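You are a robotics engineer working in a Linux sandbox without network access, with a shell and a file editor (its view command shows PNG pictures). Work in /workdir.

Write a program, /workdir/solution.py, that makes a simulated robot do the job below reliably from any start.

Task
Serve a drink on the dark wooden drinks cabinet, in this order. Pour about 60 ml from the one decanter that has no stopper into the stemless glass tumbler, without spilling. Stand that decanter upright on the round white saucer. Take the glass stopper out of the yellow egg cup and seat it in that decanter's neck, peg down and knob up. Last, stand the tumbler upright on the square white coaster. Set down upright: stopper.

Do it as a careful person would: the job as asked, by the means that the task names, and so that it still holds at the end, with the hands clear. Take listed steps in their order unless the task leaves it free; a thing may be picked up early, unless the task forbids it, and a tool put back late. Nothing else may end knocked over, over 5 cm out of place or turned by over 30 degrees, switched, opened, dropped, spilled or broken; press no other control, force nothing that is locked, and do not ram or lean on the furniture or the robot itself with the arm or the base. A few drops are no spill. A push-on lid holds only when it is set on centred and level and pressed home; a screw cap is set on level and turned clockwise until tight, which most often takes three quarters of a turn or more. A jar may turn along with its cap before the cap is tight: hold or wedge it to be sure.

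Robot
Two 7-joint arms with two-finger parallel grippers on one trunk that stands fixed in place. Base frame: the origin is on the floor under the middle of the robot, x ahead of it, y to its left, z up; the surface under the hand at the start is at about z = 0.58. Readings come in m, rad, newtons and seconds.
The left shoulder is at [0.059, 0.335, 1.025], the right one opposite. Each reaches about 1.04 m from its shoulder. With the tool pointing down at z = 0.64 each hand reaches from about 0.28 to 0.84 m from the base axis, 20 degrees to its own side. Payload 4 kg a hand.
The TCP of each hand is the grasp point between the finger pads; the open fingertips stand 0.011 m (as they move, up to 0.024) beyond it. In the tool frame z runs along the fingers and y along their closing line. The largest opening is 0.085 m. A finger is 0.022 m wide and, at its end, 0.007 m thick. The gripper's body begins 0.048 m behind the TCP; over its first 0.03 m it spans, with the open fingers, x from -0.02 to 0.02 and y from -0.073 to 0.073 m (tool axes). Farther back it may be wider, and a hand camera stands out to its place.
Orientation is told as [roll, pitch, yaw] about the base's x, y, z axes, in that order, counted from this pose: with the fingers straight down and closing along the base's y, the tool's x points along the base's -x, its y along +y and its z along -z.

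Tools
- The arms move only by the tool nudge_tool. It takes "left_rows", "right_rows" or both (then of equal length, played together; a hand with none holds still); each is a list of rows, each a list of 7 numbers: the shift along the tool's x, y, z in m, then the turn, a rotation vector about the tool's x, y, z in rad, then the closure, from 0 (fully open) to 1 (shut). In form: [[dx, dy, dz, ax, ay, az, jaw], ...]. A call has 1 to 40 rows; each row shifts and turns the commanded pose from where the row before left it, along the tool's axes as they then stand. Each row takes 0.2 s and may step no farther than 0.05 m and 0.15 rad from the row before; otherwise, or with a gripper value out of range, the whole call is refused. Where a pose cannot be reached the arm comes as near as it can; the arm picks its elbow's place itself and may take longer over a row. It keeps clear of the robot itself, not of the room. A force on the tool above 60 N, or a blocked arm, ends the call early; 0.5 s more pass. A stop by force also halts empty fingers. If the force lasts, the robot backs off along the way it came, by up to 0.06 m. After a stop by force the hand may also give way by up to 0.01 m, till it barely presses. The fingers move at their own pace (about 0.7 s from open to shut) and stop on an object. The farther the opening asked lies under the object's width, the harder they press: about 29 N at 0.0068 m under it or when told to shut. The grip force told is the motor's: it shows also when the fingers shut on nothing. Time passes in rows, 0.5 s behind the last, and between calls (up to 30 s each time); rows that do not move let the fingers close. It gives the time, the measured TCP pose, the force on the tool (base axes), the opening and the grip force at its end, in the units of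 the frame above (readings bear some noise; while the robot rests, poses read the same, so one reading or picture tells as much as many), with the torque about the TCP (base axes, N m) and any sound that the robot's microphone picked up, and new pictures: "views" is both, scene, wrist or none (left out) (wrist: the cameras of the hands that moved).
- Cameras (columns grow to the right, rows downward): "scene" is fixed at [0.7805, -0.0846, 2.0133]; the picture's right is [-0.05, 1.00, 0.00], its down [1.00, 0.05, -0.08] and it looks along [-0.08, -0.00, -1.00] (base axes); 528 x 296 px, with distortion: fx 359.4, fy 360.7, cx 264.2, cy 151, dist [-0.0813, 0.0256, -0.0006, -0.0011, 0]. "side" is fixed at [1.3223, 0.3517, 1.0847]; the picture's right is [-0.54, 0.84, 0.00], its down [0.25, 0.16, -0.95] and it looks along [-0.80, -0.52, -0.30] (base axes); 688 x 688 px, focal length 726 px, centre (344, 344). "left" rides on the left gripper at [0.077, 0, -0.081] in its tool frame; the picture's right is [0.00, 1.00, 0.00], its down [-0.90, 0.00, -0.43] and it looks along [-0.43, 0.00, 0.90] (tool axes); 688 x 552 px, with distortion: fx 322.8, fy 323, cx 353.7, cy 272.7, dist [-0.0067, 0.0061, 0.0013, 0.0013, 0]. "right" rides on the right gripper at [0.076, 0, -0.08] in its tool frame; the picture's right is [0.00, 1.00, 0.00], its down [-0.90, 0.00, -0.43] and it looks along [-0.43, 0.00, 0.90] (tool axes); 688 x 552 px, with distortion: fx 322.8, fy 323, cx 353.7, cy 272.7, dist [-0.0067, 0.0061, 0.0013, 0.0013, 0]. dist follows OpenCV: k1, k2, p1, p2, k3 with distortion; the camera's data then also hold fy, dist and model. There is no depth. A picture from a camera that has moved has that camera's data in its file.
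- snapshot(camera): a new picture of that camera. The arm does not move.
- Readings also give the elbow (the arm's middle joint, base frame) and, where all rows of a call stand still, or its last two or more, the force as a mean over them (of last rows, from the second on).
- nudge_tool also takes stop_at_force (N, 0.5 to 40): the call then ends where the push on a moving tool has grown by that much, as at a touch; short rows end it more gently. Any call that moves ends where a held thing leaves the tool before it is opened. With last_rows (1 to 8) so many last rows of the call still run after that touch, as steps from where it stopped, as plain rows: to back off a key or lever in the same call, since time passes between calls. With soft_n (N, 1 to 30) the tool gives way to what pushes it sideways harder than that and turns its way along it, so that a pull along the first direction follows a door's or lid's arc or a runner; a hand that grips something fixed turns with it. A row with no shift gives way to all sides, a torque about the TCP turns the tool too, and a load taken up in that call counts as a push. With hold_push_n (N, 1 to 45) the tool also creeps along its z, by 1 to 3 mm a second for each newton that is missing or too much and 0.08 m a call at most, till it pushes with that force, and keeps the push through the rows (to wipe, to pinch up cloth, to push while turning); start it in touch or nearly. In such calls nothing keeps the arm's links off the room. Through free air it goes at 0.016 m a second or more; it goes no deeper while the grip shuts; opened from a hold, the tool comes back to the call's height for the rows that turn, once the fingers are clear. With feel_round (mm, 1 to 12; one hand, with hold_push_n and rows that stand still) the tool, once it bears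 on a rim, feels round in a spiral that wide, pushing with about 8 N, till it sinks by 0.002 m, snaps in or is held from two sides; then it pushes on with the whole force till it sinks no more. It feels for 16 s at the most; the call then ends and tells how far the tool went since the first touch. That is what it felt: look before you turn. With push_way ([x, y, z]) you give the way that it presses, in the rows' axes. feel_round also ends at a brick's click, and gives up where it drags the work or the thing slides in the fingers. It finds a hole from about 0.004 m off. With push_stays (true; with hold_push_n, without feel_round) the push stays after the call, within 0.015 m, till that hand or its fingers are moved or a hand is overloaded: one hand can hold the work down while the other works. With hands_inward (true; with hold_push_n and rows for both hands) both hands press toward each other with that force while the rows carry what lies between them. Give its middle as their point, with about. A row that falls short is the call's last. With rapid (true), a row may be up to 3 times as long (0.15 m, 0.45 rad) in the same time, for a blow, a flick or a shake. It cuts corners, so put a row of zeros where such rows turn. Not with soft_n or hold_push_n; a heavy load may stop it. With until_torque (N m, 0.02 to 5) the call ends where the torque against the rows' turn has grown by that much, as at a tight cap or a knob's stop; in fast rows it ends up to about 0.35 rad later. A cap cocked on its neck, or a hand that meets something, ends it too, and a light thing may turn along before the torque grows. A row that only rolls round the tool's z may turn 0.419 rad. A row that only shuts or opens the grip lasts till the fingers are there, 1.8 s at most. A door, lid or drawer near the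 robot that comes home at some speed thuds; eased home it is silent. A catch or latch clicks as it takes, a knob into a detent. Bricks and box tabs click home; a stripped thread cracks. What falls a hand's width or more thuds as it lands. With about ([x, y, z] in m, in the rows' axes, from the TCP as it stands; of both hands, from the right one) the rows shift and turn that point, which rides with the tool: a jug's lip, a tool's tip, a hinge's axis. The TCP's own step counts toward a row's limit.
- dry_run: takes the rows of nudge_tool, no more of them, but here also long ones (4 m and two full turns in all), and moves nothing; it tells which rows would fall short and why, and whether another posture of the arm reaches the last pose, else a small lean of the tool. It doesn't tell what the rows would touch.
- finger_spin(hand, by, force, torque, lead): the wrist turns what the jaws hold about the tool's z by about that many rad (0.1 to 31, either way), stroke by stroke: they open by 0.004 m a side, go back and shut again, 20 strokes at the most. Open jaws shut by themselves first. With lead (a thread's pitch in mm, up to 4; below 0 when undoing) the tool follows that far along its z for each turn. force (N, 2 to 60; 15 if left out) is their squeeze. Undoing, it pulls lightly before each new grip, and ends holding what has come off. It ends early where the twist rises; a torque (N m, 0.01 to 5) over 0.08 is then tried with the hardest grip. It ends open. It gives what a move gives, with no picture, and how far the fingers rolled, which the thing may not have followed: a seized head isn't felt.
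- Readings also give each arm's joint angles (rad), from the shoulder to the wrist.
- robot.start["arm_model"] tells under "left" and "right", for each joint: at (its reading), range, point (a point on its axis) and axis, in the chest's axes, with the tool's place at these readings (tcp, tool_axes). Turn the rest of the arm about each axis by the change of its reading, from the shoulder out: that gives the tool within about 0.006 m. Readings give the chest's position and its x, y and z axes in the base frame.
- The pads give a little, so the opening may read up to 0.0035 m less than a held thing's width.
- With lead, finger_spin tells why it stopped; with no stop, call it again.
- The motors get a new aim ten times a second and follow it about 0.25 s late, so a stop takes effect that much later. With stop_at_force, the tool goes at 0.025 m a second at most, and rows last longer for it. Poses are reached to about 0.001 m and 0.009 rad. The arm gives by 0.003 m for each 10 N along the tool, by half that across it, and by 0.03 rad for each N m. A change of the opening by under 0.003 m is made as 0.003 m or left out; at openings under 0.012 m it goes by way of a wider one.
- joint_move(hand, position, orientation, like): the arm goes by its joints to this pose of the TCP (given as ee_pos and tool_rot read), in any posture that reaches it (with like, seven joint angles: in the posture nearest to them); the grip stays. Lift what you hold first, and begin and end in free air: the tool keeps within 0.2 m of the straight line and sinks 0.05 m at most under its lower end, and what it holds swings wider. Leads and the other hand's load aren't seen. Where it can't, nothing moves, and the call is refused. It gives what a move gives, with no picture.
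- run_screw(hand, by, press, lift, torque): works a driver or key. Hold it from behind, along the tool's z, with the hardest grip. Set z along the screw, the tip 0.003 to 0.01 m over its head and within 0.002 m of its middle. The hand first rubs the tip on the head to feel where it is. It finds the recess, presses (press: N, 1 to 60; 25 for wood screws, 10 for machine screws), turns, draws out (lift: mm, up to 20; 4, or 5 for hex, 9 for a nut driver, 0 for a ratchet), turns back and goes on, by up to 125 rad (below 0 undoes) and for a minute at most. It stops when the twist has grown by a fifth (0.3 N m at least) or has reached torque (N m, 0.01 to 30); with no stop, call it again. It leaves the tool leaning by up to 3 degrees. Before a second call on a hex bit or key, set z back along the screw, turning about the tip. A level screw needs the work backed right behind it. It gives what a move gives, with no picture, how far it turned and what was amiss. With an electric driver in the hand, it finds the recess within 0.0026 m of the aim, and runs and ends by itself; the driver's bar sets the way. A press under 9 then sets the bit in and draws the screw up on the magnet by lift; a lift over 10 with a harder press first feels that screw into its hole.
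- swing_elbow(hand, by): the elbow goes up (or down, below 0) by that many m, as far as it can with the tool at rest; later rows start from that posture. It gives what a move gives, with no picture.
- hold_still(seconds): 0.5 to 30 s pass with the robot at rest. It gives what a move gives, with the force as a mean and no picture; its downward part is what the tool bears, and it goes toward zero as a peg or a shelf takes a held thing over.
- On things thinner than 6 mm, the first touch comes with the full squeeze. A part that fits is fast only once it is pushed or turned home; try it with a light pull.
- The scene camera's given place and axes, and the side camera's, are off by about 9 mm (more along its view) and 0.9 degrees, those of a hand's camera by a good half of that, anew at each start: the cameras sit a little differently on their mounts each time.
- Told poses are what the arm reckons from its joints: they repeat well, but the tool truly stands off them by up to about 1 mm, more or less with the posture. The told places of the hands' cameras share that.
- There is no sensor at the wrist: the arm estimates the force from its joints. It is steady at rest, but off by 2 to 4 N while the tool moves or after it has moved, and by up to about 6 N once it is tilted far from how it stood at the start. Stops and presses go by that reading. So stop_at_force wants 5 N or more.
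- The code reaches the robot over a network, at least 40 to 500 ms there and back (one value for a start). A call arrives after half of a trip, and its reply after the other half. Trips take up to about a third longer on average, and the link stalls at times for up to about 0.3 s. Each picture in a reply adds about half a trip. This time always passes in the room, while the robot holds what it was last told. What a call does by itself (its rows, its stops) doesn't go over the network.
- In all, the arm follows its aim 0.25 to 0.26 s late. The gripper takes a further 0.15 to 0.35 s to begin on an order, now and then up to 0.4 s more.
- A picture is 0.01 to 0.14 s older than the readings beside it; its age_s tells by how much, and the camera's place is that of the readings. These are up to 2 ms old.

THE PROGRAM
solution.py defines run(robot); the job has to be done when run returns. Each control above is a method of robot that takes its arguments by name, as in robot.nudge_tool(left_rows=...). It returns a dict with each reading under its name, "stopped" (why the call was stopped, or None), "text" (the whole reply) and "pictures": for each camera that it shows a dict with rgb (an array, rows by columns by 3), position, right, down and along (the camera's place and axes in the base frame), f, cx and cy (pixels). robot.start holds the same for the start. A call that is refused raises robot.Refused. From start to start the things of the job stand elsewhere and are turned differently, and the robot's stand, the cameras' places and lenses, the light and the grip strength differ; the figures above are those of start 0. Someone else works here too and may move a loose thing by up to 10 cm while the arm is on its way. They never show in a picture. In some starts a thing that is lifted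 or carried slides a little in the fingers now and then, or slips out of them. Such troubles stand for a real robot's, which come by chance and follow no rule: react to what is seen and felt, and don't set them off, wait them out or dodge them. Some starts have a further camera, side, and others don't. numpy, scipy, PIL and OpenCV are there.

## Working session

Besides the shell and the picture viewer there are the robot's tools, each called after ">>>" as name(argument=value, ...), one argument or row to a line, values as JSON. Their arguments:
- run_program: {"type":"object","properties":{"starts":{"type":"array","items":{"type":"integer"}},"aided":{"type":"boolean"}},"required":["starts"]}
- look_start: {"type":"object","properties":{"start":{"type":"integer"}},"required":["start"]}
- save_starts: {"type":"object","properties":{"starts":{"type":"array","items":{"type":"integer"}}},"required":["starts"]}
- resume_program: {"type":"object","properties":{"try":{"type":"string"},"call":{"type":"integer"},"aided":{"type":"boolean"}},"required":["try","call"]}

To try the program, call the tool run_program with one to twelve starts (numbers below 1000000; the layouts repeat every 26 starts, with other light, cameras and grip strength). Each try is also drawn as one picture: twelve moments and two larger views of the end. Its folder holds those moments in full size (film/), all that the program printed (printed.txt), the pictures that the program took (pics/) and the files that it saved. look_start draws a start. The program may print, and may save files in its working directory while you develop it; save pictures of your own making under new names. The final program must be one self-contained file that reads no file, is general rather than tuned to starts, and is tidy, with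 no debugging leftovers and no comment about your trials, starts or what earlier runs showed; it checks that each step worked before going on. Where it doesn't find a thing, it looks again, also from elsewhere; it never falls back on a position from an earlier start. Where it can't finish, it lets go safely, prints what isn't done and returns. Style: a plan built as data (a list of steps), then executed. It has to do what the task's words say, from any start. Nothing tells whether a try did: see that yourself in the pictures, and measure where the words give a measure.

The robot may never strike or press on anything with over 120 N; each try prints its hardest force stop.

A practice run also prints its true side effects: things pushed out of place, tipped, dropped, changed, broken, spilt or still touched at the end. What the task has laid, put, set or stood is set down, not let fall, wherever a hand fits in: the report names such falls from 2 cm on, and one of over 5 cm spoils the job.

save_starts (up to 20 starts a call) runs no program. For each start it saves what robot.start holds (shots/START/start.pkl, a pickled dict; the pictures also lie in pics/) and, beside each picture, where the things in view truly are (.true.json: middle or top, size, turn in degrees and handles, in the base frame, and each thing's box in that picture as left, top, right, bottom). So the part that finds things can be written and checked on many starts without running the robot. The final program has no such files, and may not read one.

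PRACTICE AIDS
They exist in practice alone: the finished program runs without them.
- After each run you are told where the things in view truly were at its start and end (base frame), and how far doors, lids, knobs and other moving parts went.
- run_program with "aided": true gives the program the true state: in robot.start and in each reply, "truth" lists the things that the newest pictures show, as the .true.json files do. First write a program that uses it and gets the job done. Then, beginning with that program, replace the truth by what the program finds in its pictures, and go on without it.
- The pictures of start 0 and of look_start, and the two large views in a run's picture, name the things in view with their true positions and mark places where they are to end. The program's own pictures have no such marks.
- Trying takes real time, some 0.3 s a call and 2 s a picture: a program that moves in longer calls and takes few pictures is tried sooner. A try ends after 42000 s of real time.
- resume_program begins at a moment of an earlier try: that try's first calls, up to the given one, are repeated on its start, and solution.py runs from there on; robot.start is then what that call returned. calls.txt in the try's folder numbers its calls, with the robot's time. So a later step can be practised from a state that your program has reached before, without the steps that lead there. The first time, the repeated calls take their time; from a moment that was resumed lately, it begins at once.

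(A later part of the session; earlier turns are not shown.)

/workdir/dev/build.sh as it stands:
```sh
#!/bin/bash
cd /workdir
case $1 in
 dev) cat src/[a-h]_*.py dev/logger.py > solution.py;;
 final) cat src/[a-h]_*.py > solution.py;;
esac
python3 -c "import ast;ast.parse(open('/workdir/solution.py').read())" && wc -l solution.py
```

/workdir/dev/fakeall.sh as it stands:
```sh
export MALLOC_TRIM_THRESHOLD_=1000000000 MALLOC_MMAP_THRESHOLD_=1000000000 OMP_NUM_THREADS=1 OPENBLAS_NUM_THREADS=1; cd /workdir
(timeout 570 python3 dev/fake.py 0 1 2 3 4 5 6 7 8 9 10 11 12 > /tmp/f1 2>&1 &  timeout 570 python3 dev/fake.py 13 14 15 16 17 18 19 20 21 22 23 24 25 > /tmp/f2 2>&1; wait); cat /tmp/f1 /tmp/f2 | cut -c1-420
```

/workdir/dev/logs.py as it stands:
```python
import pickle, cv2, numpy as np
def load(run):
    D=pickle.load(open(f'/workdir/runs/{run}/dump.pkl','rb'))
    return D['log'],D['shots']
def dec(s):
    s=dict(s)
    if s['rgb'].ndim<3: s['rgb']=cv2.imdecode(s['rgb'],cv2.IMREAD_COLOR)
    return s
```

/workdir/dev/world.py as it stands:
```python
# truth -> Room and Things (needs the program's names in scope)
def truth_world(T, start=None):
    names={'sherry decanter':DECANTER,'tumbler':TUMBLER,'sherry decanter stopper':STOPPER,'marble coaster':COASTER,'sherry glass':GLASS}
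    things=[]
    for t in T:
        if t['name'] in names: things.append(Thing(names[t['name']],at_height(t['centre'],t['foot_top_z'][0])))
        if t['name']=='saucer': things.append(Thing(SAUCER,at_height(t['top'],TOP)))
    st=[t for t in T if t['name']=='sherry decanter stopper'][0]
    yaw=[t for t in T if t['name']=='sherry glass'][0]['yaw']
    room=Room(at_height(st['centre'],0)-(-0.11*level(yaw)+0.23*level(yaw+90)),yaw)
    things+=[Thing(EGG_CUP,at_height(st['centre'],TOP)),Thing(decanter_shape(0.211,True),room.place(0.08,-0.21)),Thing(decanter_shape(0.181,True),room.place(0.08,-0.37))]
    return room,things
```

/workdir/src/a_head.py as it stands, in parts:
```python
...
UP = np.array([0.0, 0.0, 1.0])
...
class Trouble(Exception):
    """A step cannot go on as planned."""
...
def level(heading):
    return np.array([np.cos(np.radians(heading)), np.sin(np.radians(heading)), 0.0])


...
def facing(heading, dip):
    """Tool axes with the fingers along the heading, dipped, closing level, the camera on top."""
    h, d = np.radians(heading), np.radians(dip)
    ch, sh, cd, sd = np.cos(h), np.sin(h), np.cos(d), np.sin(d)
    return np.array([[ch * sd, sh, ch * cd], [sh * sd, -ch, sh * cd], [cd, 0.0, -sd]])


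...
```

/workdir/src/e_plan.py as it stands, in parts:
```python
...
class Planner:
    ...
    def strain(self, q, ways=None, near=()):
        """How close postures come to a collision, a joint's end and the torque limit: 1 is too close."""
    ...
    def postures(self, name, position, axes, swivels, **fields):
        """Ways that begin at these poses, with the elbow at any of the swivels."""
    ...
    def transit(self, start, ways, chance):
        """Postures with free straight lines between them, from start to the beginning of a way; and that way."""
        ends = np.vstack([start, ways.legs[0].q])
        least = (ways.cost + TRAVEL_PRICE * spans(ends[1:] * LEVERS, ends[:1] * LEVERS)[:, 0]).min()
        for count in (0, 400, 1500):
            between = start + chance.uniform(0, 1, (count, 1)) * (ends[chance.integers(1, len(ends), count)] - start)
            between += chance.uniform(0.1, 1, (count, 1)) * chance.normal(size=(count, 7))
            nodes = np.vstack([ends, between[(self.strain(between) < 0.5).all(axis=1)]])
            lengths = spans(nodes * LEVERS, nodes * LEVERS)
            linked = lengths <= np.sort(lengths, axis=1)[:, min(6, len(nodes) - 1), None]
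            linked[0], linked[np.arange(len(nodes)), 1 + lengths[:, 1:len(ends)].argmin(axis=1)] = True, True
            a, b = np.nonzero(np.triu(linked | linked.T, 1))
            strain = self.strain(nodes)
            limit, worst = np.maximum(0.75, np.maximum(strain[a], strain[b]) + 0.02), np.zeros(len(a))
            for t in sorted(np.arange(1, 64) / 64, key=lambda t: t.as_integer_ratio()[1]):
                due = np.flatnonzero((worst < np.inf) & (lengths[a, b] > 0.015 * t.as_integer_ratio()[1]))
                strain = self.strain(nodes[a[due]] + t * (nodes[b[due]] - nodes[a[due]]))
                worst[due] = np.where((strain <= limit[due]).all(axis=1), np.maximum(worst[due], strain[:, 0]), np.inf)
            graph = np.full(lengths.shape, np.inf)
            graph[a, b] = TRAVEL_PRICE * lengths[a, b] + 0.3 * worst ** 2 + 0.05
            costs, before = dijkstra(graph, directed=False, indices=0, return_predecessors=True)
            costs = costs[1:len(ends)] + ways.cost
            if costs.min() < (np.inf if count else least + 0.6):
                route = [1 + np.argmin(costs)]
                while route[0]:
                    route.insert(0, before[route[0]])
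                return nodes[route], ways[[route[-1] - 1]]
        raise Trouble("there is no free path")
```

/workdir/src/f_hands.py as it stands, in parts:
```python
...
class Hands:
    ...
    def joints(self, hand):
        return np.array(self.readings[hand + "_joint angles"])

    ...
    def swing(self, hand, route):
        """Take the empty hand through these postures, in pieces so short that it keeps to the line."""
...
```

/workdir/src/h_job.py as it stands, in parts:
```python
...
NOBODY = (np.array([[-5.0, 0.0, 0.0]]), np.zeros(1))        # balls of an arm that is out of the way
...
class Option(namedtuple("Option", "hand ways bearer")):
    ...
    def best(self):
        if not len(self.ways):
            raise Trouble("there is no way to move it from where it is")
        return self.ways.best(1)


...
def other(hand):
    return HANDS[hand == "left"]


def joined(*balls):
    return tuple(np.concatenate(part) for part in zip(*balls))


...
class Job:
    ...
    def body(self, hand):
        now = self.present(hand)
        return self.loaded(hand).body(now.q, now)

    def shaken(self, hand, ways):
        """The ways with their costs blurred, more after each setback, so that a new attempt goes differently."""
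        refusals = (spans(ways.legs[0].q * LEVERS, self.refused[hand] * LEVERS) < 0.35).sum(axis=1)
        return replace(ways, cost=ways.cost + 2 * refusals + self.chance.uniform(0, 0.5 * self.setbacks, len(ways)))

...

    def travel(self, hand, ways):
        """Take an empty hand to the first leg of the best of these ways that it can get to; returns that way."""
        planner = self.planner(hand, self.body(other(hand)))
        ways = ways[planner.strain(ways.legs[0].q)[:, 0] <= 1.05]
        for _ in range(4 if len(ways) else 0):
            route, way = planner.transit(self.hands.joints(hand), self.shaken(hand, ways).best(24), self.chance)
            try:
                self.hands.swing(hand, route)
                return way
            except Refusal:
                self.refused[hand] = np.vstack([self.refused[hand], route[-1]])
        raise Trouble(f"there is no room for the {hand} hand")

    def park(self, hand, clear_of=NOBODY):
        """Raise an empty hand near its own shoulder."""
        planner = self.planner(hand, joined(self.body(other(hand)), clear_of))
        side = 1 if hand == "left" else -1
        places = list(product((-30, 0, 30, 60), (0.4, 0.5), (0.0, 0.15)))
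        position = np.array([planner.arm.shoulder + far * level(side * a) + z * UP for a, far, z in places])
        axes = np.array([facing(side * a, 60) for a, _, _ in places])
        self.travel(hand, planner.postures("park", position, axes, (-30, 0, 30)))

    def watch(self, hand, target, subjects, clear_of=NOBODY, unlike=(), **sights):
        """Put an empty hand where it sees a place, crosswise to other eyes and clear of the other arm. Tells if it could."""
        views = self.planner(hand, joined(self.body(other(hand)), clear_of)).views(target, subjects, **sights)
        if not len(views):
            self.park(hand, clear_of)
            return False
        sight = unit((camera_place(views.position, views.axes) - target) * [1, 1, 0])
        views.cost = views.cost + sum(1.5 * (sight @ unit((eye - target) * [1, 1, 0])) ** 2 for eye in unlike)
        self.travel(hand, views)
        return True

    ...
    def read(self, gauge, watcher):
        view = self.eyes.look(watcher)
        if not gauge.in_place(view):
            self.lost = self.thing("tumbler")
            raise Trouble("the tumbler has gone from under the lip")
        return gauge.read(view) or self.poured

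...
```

```bash
cd /workdir && python3 - <<'EOF'
import re
p='src/h_job.py'; s=open(p).read()
old=s[s.index("    def travel(self, hand, ways):"):s.index("    def watch(self, hand, target")]
new='''    def travel(self, hand, ways, insist=True):
        """Take an empty hand to the first leg of the best of these ways that it can get to; returns that way.

        If it insists, the other hand has to make way where that is in the way and empty.
        """
        planner = self.planner(hand, self.body(other(hand)))
        free = ways[planner.strain(ways.legs[0].q)[:, 0] <= 1.05]
        for _ in range(4 if len(free) else 0):
            route, way = planner.transit(self.hands.joints(hand), self.shaken(hand, free).best(24), self.chance)
            if way is None:
                break
            try:
                self.hands.swing(hand, route)
                return way
            except Refusal:
                self.refused[hand] = np.vstack([self.refused[hand], route[-1]])
        if self.hold or not insist:
            raise Trouble(f"there is no free path for the {hand} hand")
        self.park(other(hand), insist=False)
        return self.travel(hand, ways, insist=False)

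    def park(self, hand, clear_of=NOBODY, insist=True):
        """Raise an empty hand near its own shoulder."""
        planner = self.planner(hand, clear_of)
        side = 1 if hand == "left" else -1
        places = list(product((-30, 0, 30, 60), (0.4, 0.5), (0.0, 0.15)))
        position = np.array([planner.arm.shoulder + far * level(side * a) + z * UP for a, far, z in places])
        axes = np.array([facing(side * a, 60) for a, _, _ in places])
        self.travel(hand, planner.postures("park", position, axes, (-30, 0, 30)), insist)

'''
s=s.replace(old,new); 
s=s.replace('''        planner = self.planner(hand, clear_of)
        side = 1''','''        planner = self.planner(hand, joined(self.body(other(hand)), clear_of))
        side = 1''')
open(p,'w').write(s)
p='src/e_plan.py'; s=open(p).read()
s=s.replace('''        raise Trouble("there is no free path")''','''        return None, None''')
s=s.replace('''"""Postures with free straight lines between them, from start to the beginning of a way; and that way."""''','''"""Postures with free straight lines between them, from start to the beginning of a way, and that way; if any."""''')
open(p,'w').write(s)
EOF
bash dev/fakeall.sh
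```

```text
0 131 8 views 9 R:dec 4.2 >sau R:sto 2.2 >dec L:tum 0.3 >coa
1 130 8 views 9 R:dec 4.9 >sau L:sto 0.5 >dec L:tum 1.3 >coa
2 117 6 views 9 NOWATCH L:dec 3.2 >sau R:sto 3.1 >dec L:tum 0.3 NOWATCH NOWATCH >coa
3 154 30 views 9 L:dec 7.9 >cab R:dec 0.4 >sau L:sto 0.6 >dec L:tum 0.3 >coa
4 129 8 views 9 NOWATCH L:dec 1.9 >sau L:sto 0.9 >dec L:tum 0.3 >coa
5 134 9 views 9 L:dec 4.8 >sau L:sto 0.5 >dec L:tum 0.3 >coa
6 124 15 views 9 R:dec 8.3 >sau R:sto 0.6 >dec R:tum 0.3 >coa
7 182 28 views 9 R:tum 13.9 >cab L:dec 9.5 >cab R:dec 0.7 >sau L:sto 0.6 >dec L:tum 0.9 >coa
8 130 25 views 9 R:dec 8.0 >sau R:sto 0.5 >dec L:tum 3.0 >coa
9 121 7 views 9 NOWATCH R:dec 7.1 >sau R:sto 0.5 >dec R:tum 0.3 NOWATCH NOWATCH >coa
10 123 7 views 9 R:dec 4.9 >sau R:sto 0.5 >dec L:tum 0.3 >coa
11 133 23 views 9 R:dec 7.7 >sau L:sto 0.5 >dec L:tum 1.6 >coa
12 124 7 views 9 L:dec 1.7 >sau L:sto 0.6 >dec R:tum 1.6 >coa
13 129 8 views 9 R:dec 3.4 >sau R:sto 0.5 >dec L:tum 0.3 >coa
14 149 21 views 9 L:tum 7.1 >cab L:dec 1.1 >sau L:sto 0.5 >dec R:tum 0.3 >coa
15 127 7 views 9 R:dec 7.1 >sau R:sto 0.5 >dec L:tum 0.2 >coa
16 128 7 views 9 R:dec 6.4 >sau R:sto 0.5 >dec L:tum 0.4 >coa
17 126 8 views 9 R:dec 3.4 >sau R:sto 1.0 >dec L:tum 0.2 >coa
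18 126 7 views 9 NOWATCH L:dec 3.8 >sau L:sto 2.2 >dec R:tum 0.5 >coa
19 151 23 views 9 R:tum 11.4 >cab L:dec 5.5 >sau R:sto 0.6 >dec L:tum 0.5 >coa
20 135 7 views 9 R:dec 3.5 >sau L:sto 0.6 >dec L:tum 1.0 >coa
21 124 8 views 9 L:dec 4.4 >sau L:sto 0.5 >dec L:tum 0.7 >coa
22 153 27 views 9 L:dec 10.7 >cab R:dec 0.9 >sau L:sto 0.5 >dec L:tum 0.6 >coa
23 125 18 views 9 R:dec 8.9 >sau R:sto 1.4 >dec R:tum 1.9 NOWATCH NOWATCH >coa
24 138 8 views 9 R:dec 6.0 >sau L:sto 0.7 >dec L:tum 0.3 >coa
25 124 8 views 9 NOWATCH L:dec 2.3 >sau R:sto 0.8 >dec R:tum 0.3 >coa
```

```bash
cd /workdir && dev/build.sh dev && (MOVE=1 nohup bash dev/fakeall.sh > /tmp/move1.txt 2>&1 &)
```

```text
1867 solution.py
```

>>> run_program(
  starts=[26,30,29,33,35,48],
  aided=true,
)

```text
start 26: the program ran to its end; ended at 606 s after 379 calls; force stops 0; side effects: none; picture: runs/014_start26/film.png
truly, at the start (base frame, m): sherry decanter middle [0.967, -0.073, 0.681], turned -141.0 degrees; tumbler middle [0.658, -0.01, 0.626], turned -29.0 degrees; saucer top [0.772, -0.256, 0.585], turned 59.0 degrees; sherry decanter stopper middle [0.75, 0.029, 0.651], turned -45.0 degrees; marble coaster middle [0.572, -0.194, 0.584], turned 104.0 degrees; brandy decanter stopper middle [0.573, -0.417, 0.801], turned -45.0 degrees; port decanter stopper middle [0.46, -0.53, 0.771], turned -45.0 degrees; brandy decanter middle [0.573, -0.417, 0.686], turned -45.0 degrees; sherry glass middle [0.474, -0.276, 0.635], turned -45.0 degrees; port decanter middle [0.46, -0.53, 0.671], turned -45.0 degrees; sherry glass middle [0.375, -0.474, 0.635], turned -45.0 degrees
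truly, at the end (base frame, m): sherry decanter middle [0.773, -0.257, 0.688], turned -164.0 degrees; tumbler middle [0.572, -0.196, 0.634], turned -66.0 degrees; saucer top [0.772, -0.257, 0.585], turned 60.0 degrees; sherry decanter stopper middle [0.773, -0.257, 0.798], turned -77.0 degrees; marble coaster middle [0.572, -0.194, 0.584], turned 104.0 degrees; brandy decanter stopper middle [0.573, -0.417, 0.801], turned -45.0 degrees; port decanter stopper middle [0.46, -0.53, 0.771], turned -45.0 degrees; brandy decanter middle [0.573, -0.417, 0.686], turned -45.0 degrees; sherry glass middle [0.474, -0.276, 0.635], turned -45.0 degrees; port decanter middle [0.46, -0.53, 0.671], turned -45.0 degrees
truly, parts that move: left glass slider slides from 0 (shut) to 360 (open) mm: 0 at the start, 0 to 0 on the way, 0 at the end; right glass slider slides from 0 (shut) to 360 (open) mm: 0 at the start, 0 to 0 on the way, 0 at the end
seat the stopper in the decanter: there is no way to move it from where it is
seat the stopper in the decanter: there is no way to move it from where it is
done, with about 55 ml in the tumbler

start 30: the program ran to its end; ended at 419 s after 238 calls; force stops 0; side effects: none; picture: runs/014_start30/film.png
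truly, at the start (base frame, m): sherry decanter middle [0.767, 0.628, 0.681], turned -13.0 degrees; tumbler middle [0.55, 0.329, 0.626], turned 129.0 degrees; saucer top [0.78, 0.376, 0.585], turned -50.0 degrees; sherry decanter stopper middle [0.56, 0.55, 0.651], turned 0.0 degrees; marble coaster middle [0.526, 0.17, 0.584], turned -3.0 degrees; sherry glass middle [0.53, 0.068, 0.635], turned 0.0 degrees; brandy decanter stopper middle [0.75, 0.11, 0.801], turned 0.0 degrees; port decanter stopper middle [0.75, -0.05, 0.771], turned 0.0 degrees; sherry glass middle [0.6, -0.142, 0.635], turned 0.0 degrees; sherry glass middle [0.53, 0.638, 0.635], turned 0.0 degrees
truly, at the end (base frame, m): sherry decanter middle [0.781, 0.373, 0.688], turned -73.0 degrees; tumbler middle [0.527, 0.169, 0.634], turned 110.0 degrees; saucer top [0.78, 0.376, 0.585], turned -50.0 degrees; sherry decanter stopper middle [0.783, 0.368, 0.798], turned -30.0 degrees; marble coaster middle [0.526, 0.17, 0.584], turned -3.0 degrees; sherry glass middle [0.53, 0.638, 0.635], turned 0.0 degrees; port decanter stopper middle [0.75, -0.05, 0.771], turned 0.0 degrees; egg cup middle [0.56, 0.55, 0.611], turned 0.0 degrees; sherry glass middle [0.6, -0.142, 0.635], turned 0.0 degrees
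truly, parts that move: left glass slider slides from 0 (shut) to 360 (open) mm: 0 at the start, 0 to 0 on the way, 0 at the end; right glass slider slides from 0 (shut) to 360 (open) mm: 0 at the start, 0 to 0 on the way, 0 at the end
done, with about 57 ml in the tumbler

start 29: the program ran to its end; ended at 626 s after 267 calls; force stops 0; side effects: none; picture: runs/014_start29/film.png
truly, at the start (base frame, m): sherry decanter middle [0.943, 0.031, 0.681], turned 141.0 degrees; tumbler middle [0.507, -0.075, 0.626], turned 105.0 degrees; saucer top [0.702, -0.273, 0.585], turned 129.0 degrees; sherry decanter stopper middle [0.749, 0.099, 0.651], turned -45.0 degrees; marble coaster middle [0.651, 0.039, 0.584], turned 22.0 degrees; brandy decanter stopper middle [0.573, -0.346, 0.801], turned -45.0 degrees; port decanter stopper middle [0.46, -0.459, 0.771], turned -45.0 degrees; sherry glass middle [0.479, -0.21, 0.635], turned -45.0 degrees; brandy decanter middle [0.573, -0.346, 0.686], turned -45.0 degrees; sherry glass middle [0.38, -0.408, 0.635], turned -45.0 degrees; port decanter middle [0.46, -0.459, 0.671], turned -45.0 degrees
truly, at the end (base frame, m): sherry decanter middle [0.701, -0.27, 0.688], turned 103.0 degrees; tumbler middle [0.65, 0.039, 0.634], turned 122.0 degrees; saucer top [0.702, -0.273, 0.585], turned 129.0 degrees; sherry decanter stopper middle [0.701, -0.265, 0.798], turned -64.0 degrees; marble coaster middle [0.651, 0.039, 0.584], turned 22.0 degrees; brandy decanter stopper middle [0.573, -0.346, 0.801], turned -45.0 degrees; sherry glass middle [0.479, -0.21, 0.635], turned -45.0 degrees
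truly, parts that move: left glass slider slides from 0 (shut) to 360 (open) mm: 0 at the start, 0 to 0 on the way, 0 at the end
done, with about 57 ml in the tumbler

start 33: the program ran to its end; ended at 576 s after 317 calls; force stops 0; side effects: none; picture: runs/014_start33/film.png
truly, at the start (base frame, m): sherry decanter middle [0.972, 0.131, 0.681], turned 12.0 degrees; tumbler middle [0.941, -0.041, 0.626], turned 56.0 degrees; saucer top [0.767, -0.293, 0.585], turned 141.0 degrees; sherry decanter stopper middle [0.785, 0.064, 0.651], turned -45.0 degrees; marble coaster middle [0.558, -0.252, 0.584], turned -139.0 degrees; brandy decanter stopper middle [0.608, -0.382, 0.801], turned -45.0 degrees; sherry glass middle [0.456, -0.223, 0.635], turned -45.0 degrees; port decanter stopper middle [0.495, -0.495, 0.771], turned -45.0 degrees; brandy decanter middle [0.608, -0.382, 0.686], turned -45.0 degrees; sherry glass middle [0.357, -0.421, 0.635], turned -45.0 degrees
truly, at the end (base frame, m): sherry decanter middle [0.768, -0.294, 0.689], turned -53.0 degrees; tumbler middle [0.559, -0.252, 0.634], turned 4.0 degrees; saucer top [0.768, -0.294, 0.585], turned 141.0 degrees; sherry decanter stopper middle [0.77, -0.295, 0.799], turned -38.0 degrees; marble coaster middle [0.558, -0.252, 0.584], turned -139.0 degrees; brandy decanter stopper middle [0.608, -0.382, 0.801], turned -45.0 degrees; sherry glass middle [0.456, -0.223, 0.635], turned -45.0 degrees
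truly, parts that move: left glass slider slides from 0 (shut) to 360 (open) mm: 0 at the start, 0 to 0 on the way, 0 at the end; right glass slider slides from 0 (shut) to 360 (open) mm: 0 at the start, 0 to 0 on the way, 0 at the end
done, with about 55 ml in the tumbler

start 35: the program ran to its end; ended at 446 s after 246 calls; force stops 0; side effects: none; picture: runs/014_start35/film.png
truly, at the start (base frame, m): sherry decanter middle [0.938, 0.046, 0.681], turned 163.0 degrees; tumbler middle [0.637, -0.306, 0.626], turned 20.0 degrees; saucer top [0.792, -0.243, 0.585], turned -156.0 degrees; sherry decanter stopper middle [0.714, -0.007, 0.651], turned -45.0 degrees; marble coaster middle [0.559, -0.133, 0.584], turned 151.0 degrees; brandy decanter stopper middle [0.538, -0.452, 0.801], turned -45.0 degrees; port decanter stopper middle [0.424, -0.566, 0.771], turned -45.0 degrees; brandy decanter middle [0.538, -0.452, 0.686], turned -45.0 degrees; sherry glass middle [0.428, -0.3, 0.635], turned -45.0 degrees; port decanter middle [0.424, -0.566, 0.671], turned -45.0 degrees
truly, at the end (base frame, m): sherry decanter middle [0.792, -0.245, 0.689], turned 134.0 degrees; tumbler middle [0.561, -0.135, 0.634], turned 35.0 degrees; saucer top [0.792, -0.246, 0.585], turned -154.0 degrees; sherry decanter stopper middle [0.793, -0.244, 0.799], turned -75.0 degrees; marble coaster middle [0.559, -0.133, 0.584], turned 151.0 degrees; brandy decanter stopper middle [0.538, -0.452, 0.801], turned -45.0 degrees; sherry glass middle [0.428, -0.3, 0.635], turned -45.0 degrees
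truly, parts that move: left glass slider slides from 0 (shut) to 360 (open) mm: 0 at the start, 0 to 0 on the way, 0 at the end
done, with about 54 ml in the tumbler

start 48: the program ran to its end; ended at 553 s after 296 calls; force stops 0; side effects: none; picture: runs/014_start48/film.png
truly, at the start (base frame, m): sherry decanter middle [0.981, 0.118, 0.681], turned 95.0 degrees; tumbler middle [0.615, -0.039, 0.626], turned 81.0 degrees; saucer top [0.714, -0.263, 0.585], turned 31.0 degrees; sherry decanter stopper middle [0.785, 0.064, 0.651], turned -45.0 degrees; marble coaster middle [0.535, -0.211, 0.584], turned -137.0 degrees; brandy decanter stopper middle [0.608, -0.382, 0.801], turned -45.0 degrees; port decanter stopper middle [0.495, -0.495, 0.771], turned -45.0 degrees; sherry glass middle [0.439, -0.24, 0.635], turned -45.0 degrees; brandy decanter middle [0.608, -0.382, 0.686], turned -45.0 degrees; port decanter middle [0.495, -0.495, 0.671], turned -45.0 degrees; sherry glass middle [0.34, -0.438, 0.635], turned -45.0 degrees
truly, at the end (base frame, m): sherry decanter middle [0.714, -0.264, 0.689], turned 70.0 degrees; tumbler middle [0.535, -0.211, 0.634], turned 40.0 degrees; saucer top [0.714, -0.263, 0.585], turned 31.0 degrees; sherry decanter stopper middle [0.716, -0.267, 0.799], turned -67.0 degrees; marble coaster middle [0.535, -0.211, 0.584], turned -137.0 degrees
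truly, parts that move: left glass slider slides from 0 (shut) to 360 (open) mm: 0 at the start, 0 to 0 on the way, 0 at the end; right glass slider slides from 0 (shut) to 360 (open) mm: 0 at the start, 0 to 0 on the way, 0 at the end
done, with about 80 ml in the tumbler
```

```bash
cd /workdir; cat /tmp/move1.txt | cut -c1-300; grep -v "^[0-9]* read" runs/014_start26/notes.txt | cut -c1-210
```

```text
0 131 7 views 9 R:dec 4.2 >sau R:sto 2.2 >dec L:tum 0.3 >coa
1 130 8 views 9 R:dec 4.9 >sau L:sto 0.5 >dec L:tum 1.3 >coa
2 135 7 views 9 NOWATCH L:dec 3.2 MOVED tumbler [the tumbler is not to be seen in its place] >sau R:sto 3.1 >dec L:tum 0.9 >coa
3 154 31 views 9 L:dec 7.9 >cab R:dec 0.4 >sau L:sto 0.6 >dec L:tum 0.3 >coa
4 145 8 views 9 NOWATCH L:dec 1.9 MOVED tumbler [the tumbler is not to be seen in its place] >sau NOWATCH L:sto 0.7 NOWATCH NOWATCH >dec L:tum 0.3 >coa
5 151 12 views 9 MOVED decanter [the decanter is not to be seen in its place] R:dec 4.7 >sau L:sto 0.5 >dec L:tum 0.3 >coa
6 154 34 views 9 MOVED decanter [the decanter is not to be seen in its place] NOWATCH R:dec 8.6 >sau R:sto 0.6 >dec R:tum 0.3 >coa
7 196 30 views 9 R:tum 13.9 >cab L:dec 9.5 MOVED coaster >cab R:dec 0.7 >sau L:sto 0.6 >dec L:tum 0.9 [the coaster is not to be seen in its place] NOWATCH NOWATCH NOWATCH NOWATCH >coa
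8 143 26 views 9 R:dec 8.0 >sau R:sto 0.5 >dec L:tum 3.0 MOVED coaster [the coaster is not to be seen in its place] NOWATCH NOWATCH NOWATCH NOWATCH >coa
9 140 9 views 9 NOWATCH R:dec 7.1 MOVED tumbler [the tumbler is not to be seen in its place] >sau R:sto 0.5 >dec R:tum 0.7 NOWATCH NOWATCH >coa
10 123 7 views 9 R:dec 4.9 >sau R:sto 0.5 >dec L:tum 0.3 >coa
11 151 27 views 9 MOVED tumbler R:dec 7.7 [the tumbler is not to be seen in its place] >sau L:sto 0.5 >dec L:tum 0.4 >coa
12 124 9 views 9 L:dec 1.7 >sau L:sto 0.6 >dec R:tum 1.6 >coa
13 129 8 views 9 R:dec 3.4 >sau R:sto 0.5 >dec L:tum 0.3 >coa
14 170 24 views 9 L:tum 7.1 >cab MOVED decanter [the decanter is not to be seen in its place] L:dec 2.3 >sau L:sto 0.5 >dec R:tum 0.3 >coa
15 127 8 views 9 R:dec 7.1 >sau R:sto 0.5 >dec L:tum 0.2 >coa
16 146 8 views 9 R:dec 6.4 MOVED tumbler [the tumbler is not to be seen in its place] >sau R:sto 0.5 >dec R:tum 0.8 NOWATCH NOWATCH >coa
17 149 12 views 9 MOVED decanter [the decanter is not to be seen in its place] R:dec 2.8 >sau R:sto 1.0 >dec L:tum 0.2 >coa
18 126 7 views 9 NOWATCH L:dec 3.8 >sau L:sto 2.2 >dec R:tum 0.5 >coa
19 110 71 views 9 MOVED saucer R:tum 11.4 >cab L:dec 5.5 [the saucer is not to be seen in its place] NOWATCH NOWATCH NOWATCH NOWATCH [there is no way to move it from where it is] [there is no way to move it from where it is] [there is no way to move it from where it is] [there is no way to move it f
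20 47 18 views 9 MOVED decanter [the decanter is not to be seen in its place] [there is no way to move it from where it is] [there is no way to move it from where it is] [there is no way to move it from where it is] [there is no way to move it from where it is] [there is no way to move it from where
21 134 8 views 9 MOVED saucer L:dec 4.4 [the saucer is not to be seen in its place] NOWATCH NOWATCH NOWATCH NOWATCH >sau L:sto 0.5 >dec L:tum 0.7 >coa
22 162 29 views 9 L:dec 10.7 MOVED coaster >cab R:dec 0.9 >sau L:sto 0.5 >dec L:tum 0.6 [the coaster is not to be seen in its place] NOWATCH NOWATCH NOWATCH NOWATCH >coa
23 125 20 views 9 R:dec 8.9 >sau R:sto 1.4 >dec R:tum 1.9 NOWATCH NOWATCH >coa
24 160 11 views 9 MOVED decanter [the decanter is not to be seen in its place] NOWATCH R:dec 6.6 >sau L:sto 0.7 >dec L:tum 0.3 >coa
25 148 10 views 9 NOWATCH L:dec 2.3 MOVED tumbler [the tumbler is not to be seen in its place] >sau R:sto 0.7 >dec NOWATCH L:tum 0.3 >coa
31 find_all 9 views; egg cup(-1.8 -1.6); saucer(-0.8 -0.9); coaster(0.2 -1.1); decante(-1.4 -1.1); stopper; stopper; stopper(-1.8 -1.6); tumbler(-1.4 0.2); stemmed; stemmed; stemmed
41 confirm decanter lr fit 0.31 shift (1.8 1.2) err (0.4 0.0)
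45 confirm decanter lr fit 0.28 shift (-0.7 -0.2) err (-0.3 -0.2)
48 take right decanter dip -0 draw 90 cost 4.1 w 0.0336 f 29.8 decanter 0.00 tilt 0.0 true 0 err (-0.3 0.2 -0.5) w 0.0336
51 confirm tumbler l fit 0.35 shift (-0.8 -1.4) err (-2.2 -1.2)
60 confirm tumbler l fit 0.38 shift (1.7 0.3) err (-0.6 -0.9)
63 confirm tumbler l fit 0.38 shift (1.4 0.4) err (-0.8 -0.8)
66 confirm tumbler l fit 0.39 shift (1.7 0.4) err (-0.6 -0.8)
275 see_in_hand decanter 0.24 tilt 1.5 true 0 err (-1.8 2.1 6.4) w 0.0324
275 confirm saucer lr fit 0.69 shift (-0.5 -1.3) err (-1.3 -2.2)
279 see_in_hand decanter 0.25 tilt 0.1 true 1 err (-1.9 1.1 5.4) w 0.0324
279 confirm saucer lr fit 0.69 shift (0.0 0.0) err (-1.3 -2.2)
282 lower 7.0
287 confirm decanter lr fit 0.28 shift (3.8 0.5) err (1.6 -0.7) tilt 1
REFUSED 293 joint_move right [ 1.01  1.65  0.44  1.25 -1.79 -1.36  0.3 ] it found no way there; nothing moved
REFUSED 293 joint_move right [ 1.28  1.8   0.78  1.65 -1.72 -0.93 -0.18] it found no way there; nothing moved
295 confirm decanter lrlr fit 0.33 shift (-0.1 0.8) err (1.4 0.1) tilt 1
## seat the stopper in the decanter: there is no way to move it from where it is
## seat the stopper in the decanter: there is no way to move it from where it is
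307 confirm stopper lr fit 0.52 shift (1.9 1.2) err (0.1 -0.4)
311 confirm stopper lr fit 0.53 shift (-1.1 0.3) err (-1.0 -0.1)
314 take right stopper dip 50 draw 0 cost 1.4 w 0.0396 f 29.9 stopper 0.00 tilt 0.1 true 0 err (-1.1 1.1 -0.5) w 0.0396
323 see_in_hand stopper 0.37 tilt 0.2 true 0 err (-0.1 1.2 -1.8) w 0.0396
323 confirm decanter lr fit 0.26 shift (0.5 1.8) err (1.9 1.9) tilt 1
327 see_in_hand stopper 0.41 tilt 0.6 true 0 err (1.3 1.3 -1.4) w 0.0396
327 confirm decanter lr fit 0.26 shift (0.8 1.5) err (2.3 1.6) tilt 1
329 lower -1.2
334 confirm stopper lr fit 0.32 shift (-1.0 0.5) err (0.4 0.6) tilt 1
343 confirm tumbler lr fit 0.37 shift (1.8 2.4) err (-0.5 1.2)
347 confirm tumbler lr fit 0.34 shift (0.5 -0.4) err (0.0 0.8)
350 take left tumbler dip 25 draw 0 cost 0.3 w 0.0783 f 29.9 tumbler 0.00 tilt 0.1 true 0 err (0.0 0.9 0.0) w 0.0783
359 see_in_hand tumbler 0.46 tilt 0.1 true 1 err (0.6 -0.1 -1.5) w 0.078
359 confirm coaster lr fit 0.66 shift (-0.2 1.1) err (0.1 -0.1)
363 see_in_hand tumbler 0.46 tilt 0.1 true 1 err (-0.1 -0.1 -1.4) w 0.078
363 confirm coaster lr fit 0.67 shift (0.0 0.0) err (0.1 -0.1)
365 lower -1.0
370 confirm tumbler lr fit 0.37 shift (0.3 -1.1) err (0.3 0.8)
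## done, with about 55 ml in the tumbler
calls 378 pictures 153 t 605.2 cpu 38
END decanter {'centre': [0.773, -0.257, 0.688], 'tilt': 1}
END tumbler {'centre': [0.572, -0.196, 0.634], 'tilt': 0}
END stopper {'centre': [0.773, -0.257, 0.798], 'tilt': 1}
END coaster {'centre': [0.572, -0.194, 0.584], 'tilt': 0}
END saucer {'top': [0.772, -0.257, 0.585]}
END egg cup {'centre': [0.75, 0.029, 0.611], 'tilt': 0}
```

```bash
cd /workdir && grep  "^[0-9]* read" runs/014_start48/notes.txt | awk '{printf "%s:%s:%s:%s  ", $4,$6,$8,$10}'; echo; grep -v "^[0-9]* read" runs/014_start48/notes.txt | cut -c1-200 | head -40
```

```text
245.3:78.9:0:71  247.0:79.8:0:73  249.0:80.7:0:74  250.7:81.6:0:74  252.5:82.5:0:75  254.2:83.4:0:76  255.9:84.3:0:76  257.7:85.2:0:78  259.4:86.1:0:78  261.1:87.0:0:79  262.8:87.9:0:80  264.6:88.8:0:80  266.3:89.7:0:81  268.0:90.6:0:82  269.8:91.5:0:83  271.5:92.4:0:83  273.3:93.3:0:84  275.0:94.2:0:85  276.8:95.1:0:85  278.5:96.0:0:87  280.2:96.9:0:87  281.9:97.8:0:88  283.7:98.7:0:89  285.6:99.6:0:90  287.3:100.5:0:90  289.0:101.4:0:91  290.8:102.3:0:92  292.5:103.2:0:93  294.2:104.1:0:95  295.9:105.0:80:95  301.6:98.0:80:88  301.6:98.0:80:88  301.6:98.0:80:88  
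34 find_all 9 views; egg cup(-0.4 -0.2); saucer(-0.1 0.9); coaster(0.4 0.3); decante(-0.8 -0.0); stopper; stopper; stopper(-0.4 -0.2); tumbler(0.1 0.2); stemmed; stemmed; stemmed
43 confirm tumbler lr fit 0.34 shift (0.8 -0.6) err (0.8 -0.4)
47 confirm tumbler lr fit 0.34 shift (0.0 1.1) err (0.8 0.7)
50 take left tumbler dip 40 draw 0 cost 15.1 w 0.0788 f 26.7 tumbler 0.00 tilt 0.1 true 0 err (0.6 0.5 -0.0) w 0.0788
58 see_in_hand tumbler 0.47 tilt 0.5 true 0 err (1.2 1.1 -0.5) w 0.0788
62 see_in_hand tumbler 0.44 tilt 0.2 true 1 err (1.4 0.3 -0.9) w 0.0788
64 lower -0.6
69 confirm tumbler lr fit 0.39 shift (-0.3 0.9) err (-0.2 0.9)
80 confirm decanter lr fit 0.40 shift (0.7 -1.0) err (-0.0 -1.0)
84 confirm decanter lr fit 0.37 shift (-0.1 0.5) err (-0.1 -0.5)
87 take left decanter dip 7 draw 90 cost 11.3 w 0.0332 f 26.7 decanter 0.00 tilt 0.2 true 0 err (-0.0 -0.2 -0.5) w 0.0332
90 confirm tumbler r fit 0.41 shift (0.5 1.5) err (0.3 2.4)
99 confirm tumbler r fit 0.41 shift (0.1 -1.3) err (0.3 1.0)
102 confirm tumbler r fit 0.40 shift (-0.2 -1.9) err (0.1 0.5)
105 confirm tumbler r fit 0.31 shift (-0.2 -1.3) err (0.1 1.1)
178 see_in_hand decanter 0.29 tilt 1.4 true 2 err (-0.3 -0.8 2.3) w 0.0328
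178 confirm saucer lr fit 0.63 shift (1.1 -0.2) err (1.1 0.8)
182 see_in_hand decanter 0.30 tilt 0.3 true 0 err (-0.2 -0.3 2.5) w 0.0328
182 confirm saucer lr fit 0.63 shift (0.0 0.0) err (1.1 0.8)
184 lower 3.8
189 confirm decanter lr fit 0.36 shift (1.2 -5.6) err (2.3 -3.8) tilt 1
REFUSED 195 joint_move left [ 1.26  1.63  0.43  1.4  -0.83 -1.37 -0.22] it found no way there; nothing moved
198 confirm decanter lrrl fit 0.41 shift (-1.5 0.9) err (0.7 -2.9) tilt 1
213 confirm stopper lr fit 0.50 shift (0.0 0.5) err (-0.4 0.3)
217 confirm stopper lr fit 0.50 shift (0.3 0.5) err (-0.1 0.8)
220 take left stopper dip 50 draw 0 cost 0.6 w 0.0396 f 26.6 stopper 0.00 tilt 0.1 true 0 err (-0.0 1.2 -0.5) w 0.0396
232 see_in_hand stopper 0.34 tilt 2.0 true 5 err (0.5 0.6 -0.4) w 0.0396
232 confirm decanter lr fit 0.32 shift (-0.3 2.2) err (0.5 -0.8) tilt 1
236 see_in_hand stopper 0.35 tilt 3.3 true 3 err (0.4 0.7 -1.4) w 0.0396
236 confirm decanter lr fit 0.33 shift (-0.3 2.3) err (0.5 -0.6) tilt 1
240 lower 10.4
244 lower -0.7
249 confirm stopper lr fit 0.42 shift (0.5 -0.3) err (1.2 -0.2) tilt 1
261 confirm tumbler lr fit 0.41 shift (-0.3 -2.0) err (-0.0 0.4)
265 confirm tumbler lr fit 0.38 shift (-0.3 -0.3) err (-0.3 0.1)
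268 take left tumbler dip 25 draw 0 cost 0.6 w 0.078 f 27.0 tumbler 0.00 tilt 0.1 true 0 err (0.8 0.1 0.0) w 0.078
277 see_in_hand tumbler 0.49 tilt 1.0 true 0 err (0.7 1.0 -0.9) w 0.078
277 confirm coaster lr fit 0.65 shift (-0.3 -0.2) err (0.1 0.1)
281 see_in_hand tumbler 0.51 tilt 0.3 true 1 err (0.2 0.6 -1.2) w 0.078
281 confirm coaster lr fit 0.66 shift (0.3 0.0) err (0.4 0.1)
```

```bash
cd /workdir && cat dev/vt.py; for s in 26 30 29 33 35; do echo "== $s"; grep  "^[0-9]* read" runs/014_start$s/notes.txt | awk '{printf "%s:%s ", $6,$8}'; echo; done
```

```text
# vision test helpers
import sys,time; sys.path.insert(0,'/workdir/dev')
import logs
import glob
for _f in sorted(glob.glob('/workdir/src/[a-g]_*.py')): exec(compile(open(_f).read(),_f,'exec'))
STOPPERED=decanter_shape(0.21,True)
SHAPES={x.name:x for x in (DECANTER,TUMBLER,STOPPER,EGG_CUP,SAUCER,COASTER,GLASS)}
exec(open('/workdir/dev/world.py').read())
def tr(s,name,key='known'):
    return [t for t in s[key] if t['name']==name]
def tfoot(t):
    return at_height(t['top'],TOP) if 'top' in t else at_height(t['centre'],t['foot_top_z'][0])
def draw(view,P,im=None,col=(0,0,255),k=1):
    if im is None: im=cv2.resize(view.rgb[:,:,::-1].astype(np.uint8),None,fx=k,fy=k,interpolation=cv2.INTER_CUBIC)
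    for u,v in view.project(np.asarray(P).reshape(-1,3))[0]:
        if abs(u)<3000 and abs(v)<3000: cv2.circle(im,(int(((u+.5)*k-.5)*16),int(((v+.5)*k-.5)*16)),14,col,-1,cv2.LINE_AA,4)
    return im
def side(view,foot,w=0.07,z0=-0.01,z1=0.22,s=4000,grid=True):
    d=(foot-view.frame()[0])*[1,1,0]; d/=np.linalg.norm(d); r=np.array([d[1],-d[0],0])
    a=np.arange(-w,w,1/s); z=np.arange(z1,z0,-1/s)
    P=foot+a[None,:,None]*r+z[:,None,None]*UP
    uv=view.project(P)[0].astype(np.float32)
    im=cv2.remap(view.rgb[:,:,::-1].copy(),uv,None,cv2.INTER_CUBIC).clip(0,255).astype(np.uint8)
    if grid:
      for zz in np.arange(0,z1,0.01):
        y=int((z1-zz)*s); cv2.putText(im,'%d'%round(zz*1000),(2,y+4),0,0.4,(0,0,255))
        for aa in np.arange(-0.06,0.061,0.01): cv2.circle(im,(int((aa+w)*s),y),1,(0,0,255),-1)
    return im
import pickle
MOUNTS=pickle.load(open('/workdir/dev/mounts.pkl','rb'))
def sight(s,foot,z):
    d=foot+z*UP-s['position']; return np.linalg.norm(d),np.degrees(np.arctan2(-d[2],np.hypot(*d[:2]))),d@s['along']/np.linalg.norm(d), (d@s['down'])/(d@s['along'])
NAMES={'decanter':'sherry decanter','tumbler':'tumbler','stopper':'sherry decanter stopper','coaster':'marble coaster','saucer':'saucer','stemmed glass':'sherry glass','egg cup':'sherry decanter stopper'}
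def true_foot(s,name):
    f=tfoot(tr(s,NAMES[name])[0]); return at_height(f,TOP) if name=='egg cup' else f
def crop(v,name,foot,up=UP,size=300,over=True,pad=1.25):
    P,N,E=SHAPES[name].outline(foot[None],np.array([up]),v.eye); P=P[0][E[0]]; uv=v.project(P)[0]
    c=(uv.max(0)+uv.min(0))/2; r=(uv.max(0)-uv.min(0)).max()/2*pad; k=size/2/r
    M=np.array([[k,0,size/2-k*c[0]],[0,k,size/2-k*c[1]]]); im=cv2.warpAffine(v.rgb[:,:,::-1].copy(),M,(size,size),flags=cv2.INTER_CUBIC)
    if over:
        seen=v.at(v.depth,P)[1]
        for q,ok in zip(uv*k+M[:,2],seen): cv2.circle(im,(int(q[0]*16),int(q[1]*16)),18,(0,0,255) if ok else (255,0,0),-1,cv2.LINE_AA,4)
    return im
def grid(ims,cols,out='/tmp/a.png'):
    ims=list(ims)
    while len(ims)%cols: ims.append(ims[0]*0)
    cv2.imwrite(out,np.vstack([np.hstack(ims[i:i+cols]) for i in range(0,len(ims),cols)]))
class Stub(Hands):
    def __init__(s,start): s.arms={h:Arm(start['arm_model'][h],np.array(start['chest position'])) for h in HANDS}
    def set(s,shot): s.readings=shot['state']; s.shot=shot
    def picture(s,c): return logs.dec(s.shot)
def replay(run):
    L,S=logs.load(run); H=Stub(L[0][3]); E=Eyes(H)
    def view(s):
        H.set(s); return E.look(s['camera'])
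    return L,S,H,E,view
def toolview(s,mounts):
    s=logs.dec(s); h=s['camera']; p=np.array(s['state'][h+'_ee_pos']); R=axes_of(s['state'][h+'_tool_rot'])
    return View(dict(s,position=(s['position']-p)@R,**{k:s[k]@R for k in ('right','down','along')}),mounts)

def surveyed(run):
    L,S,H,E,view=replay(run); sv=[s for s in S if 'survey' in s['tag'] and s['camera'] in HANDS]
    scene=view(S[0]); V=[view(s) for s in sv]; E.find_cabinet([scene]); things=E.find_all(V+[scene])
    return L,S,H,E,view,things

def opened(run):
    L,S,H,E,view0=replay(run); E.room=truth_world(next(s['known'] for s in S if s['things'] and len(s['things'])>9 and s['things'][0][0]!='unknown'))[0]
    def view(s):
        E.mounts.update(s['mounts']); return view0(s)
    return L,S,H,E,view
def held(s):
    h,n,foot,up=s['hold']; p=np.array(s['state'][h+'_ee_pos']); R=axes_of(s['state'][h+'_tool_rot']); return p+R@foot,R@up,p,R
def upright(im,v):
    r,d=v.frame()[1][:2]; a=np.degrees(np.arctan2(-r[2],-d[2])); n=im.shape[0]
    return cv2.warpAffine(im,cv2.getRotationMatrix2D((n/2,n/2),-a,1),(n,n))
== 26
78.9:0 79.8:0 80.7:0 81.6:0 82.5:0 83.4:0 84.3:0 85.2:0 86.1:0 87.0:0 87.9:0 88.8:0 89.7:0 90.6:0 91.5:0 92.4:0 93.3:0 94.2:0 95.1:0 96.0:0 96.9:0 97.8:0 98.7:2 99.5:21 99.9:60 92.9:26 92.9:23 92.9:23 99.8:32 100.3:41 100.5:48 100.4:56 93.4:51 93.4:48 93.4:46 99.7:54 99.8:59 92.8:49 92.8:46 92.8:46 99.2:46 99.6:46 100.0:46 100.4:46 100.8:46 101.2:46 101.6:46 102.0:46 102.4:46 102.8:46 103.2:46 103.6:46 104.0:46 104.5:46 104.9:46 105.3:54 105.3:58 98.3:50 98.3:51 98.3:50 104.6:50 104.9:50 105.2:50 105.5:50 105.8:50 106.1:50 106.4:51 106.7:51 107.0:50 107.3:50 107.6:51 107.9:58 100.9:52 100.9:51 100.9:51 107.2:58 100.2:51 100.2:52 100.2:52 106.5:52 106.8:52 107.1:52 107.3:52 107.7:52 108.0:59 101.0:54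 101.0:53 101.0:53 107.3:54 107.6:53 107.9:53 108.2:59 101.2:53 101.2:53 101.2:54 107.5:54 107.8:54 108.1:60 101.1:55 101.1:54 101.1:55 
== 30
78.9:0 79.8:0 80.7:0 81.6:0 82.5:0 83.4:0 84.3:0 85.2:0 86.1:0 87.0:0 87.9:0 88.8:0 89.7:0 90.6:0 91.5:0 92.4:0 93.3:0 94.2:0 95.1:0 96.0:0 96.9:19 97.2:6 98.1:26 98.4:22 99.2:40 99.1:55 92.1:49 92.1:48 92.1:48 98.4:52 98.5:55 98.7:55 98.9:57 99.1:60 92.1:57 92.1:57 92.1:56 
== 29
78.9:0 79.8:0 80.7:0 81.6:0 82.5:0 83.4:0 84.3:0 85.2:0 86.1:0 87.0:0 87.9:0 88.8:0 89.7:0 90.6:0 91.5:0 92.4:0 93.3:0 94.2:0 95.1:25 95.6:30 96.2:41 96.3:52 96.3:55 96.3:59 89.3:57 89.3:57 89.3:56 
== 33
78.9:0 79.8:0 80.7:0 81.6:0 82.5:0 83.4:0 84.3:0 85.2:0 86.1:0 87.0:0 87.9:0 88.8:0 89.7:0 90.6:0 91.5:0 92.4:0 93.3:0 94.2:0 95.1:0 96.0:0 96.9:0 97.8:0 98.7:0 99.6:0 100.5:0 101.4:29 101.5:36 101.6:30 102.3:43 102.4:51 102.2:61 95.2:55 95.2:55 95.2:56 
== 35
78.9:0 79.8:0 80.7:0 81.6:0 82.5:0 83.4:0 84.3:0 85.2:0 86.1:0 87.0:0 87.9:0 88.8:0 89.7:0 90.6:0 91.5:0 92.4:1 93.3:30 93.3:34 93.5:5 94.4:3 95.3:33 95.4:33 95.9:33 96.5:5 97.4:17 98.3:16 99.2:42 99.0:129 92.0:51 92.0:50 92.0:49 98.3:58 91.3:54 91.3:54 91.3:54 
```

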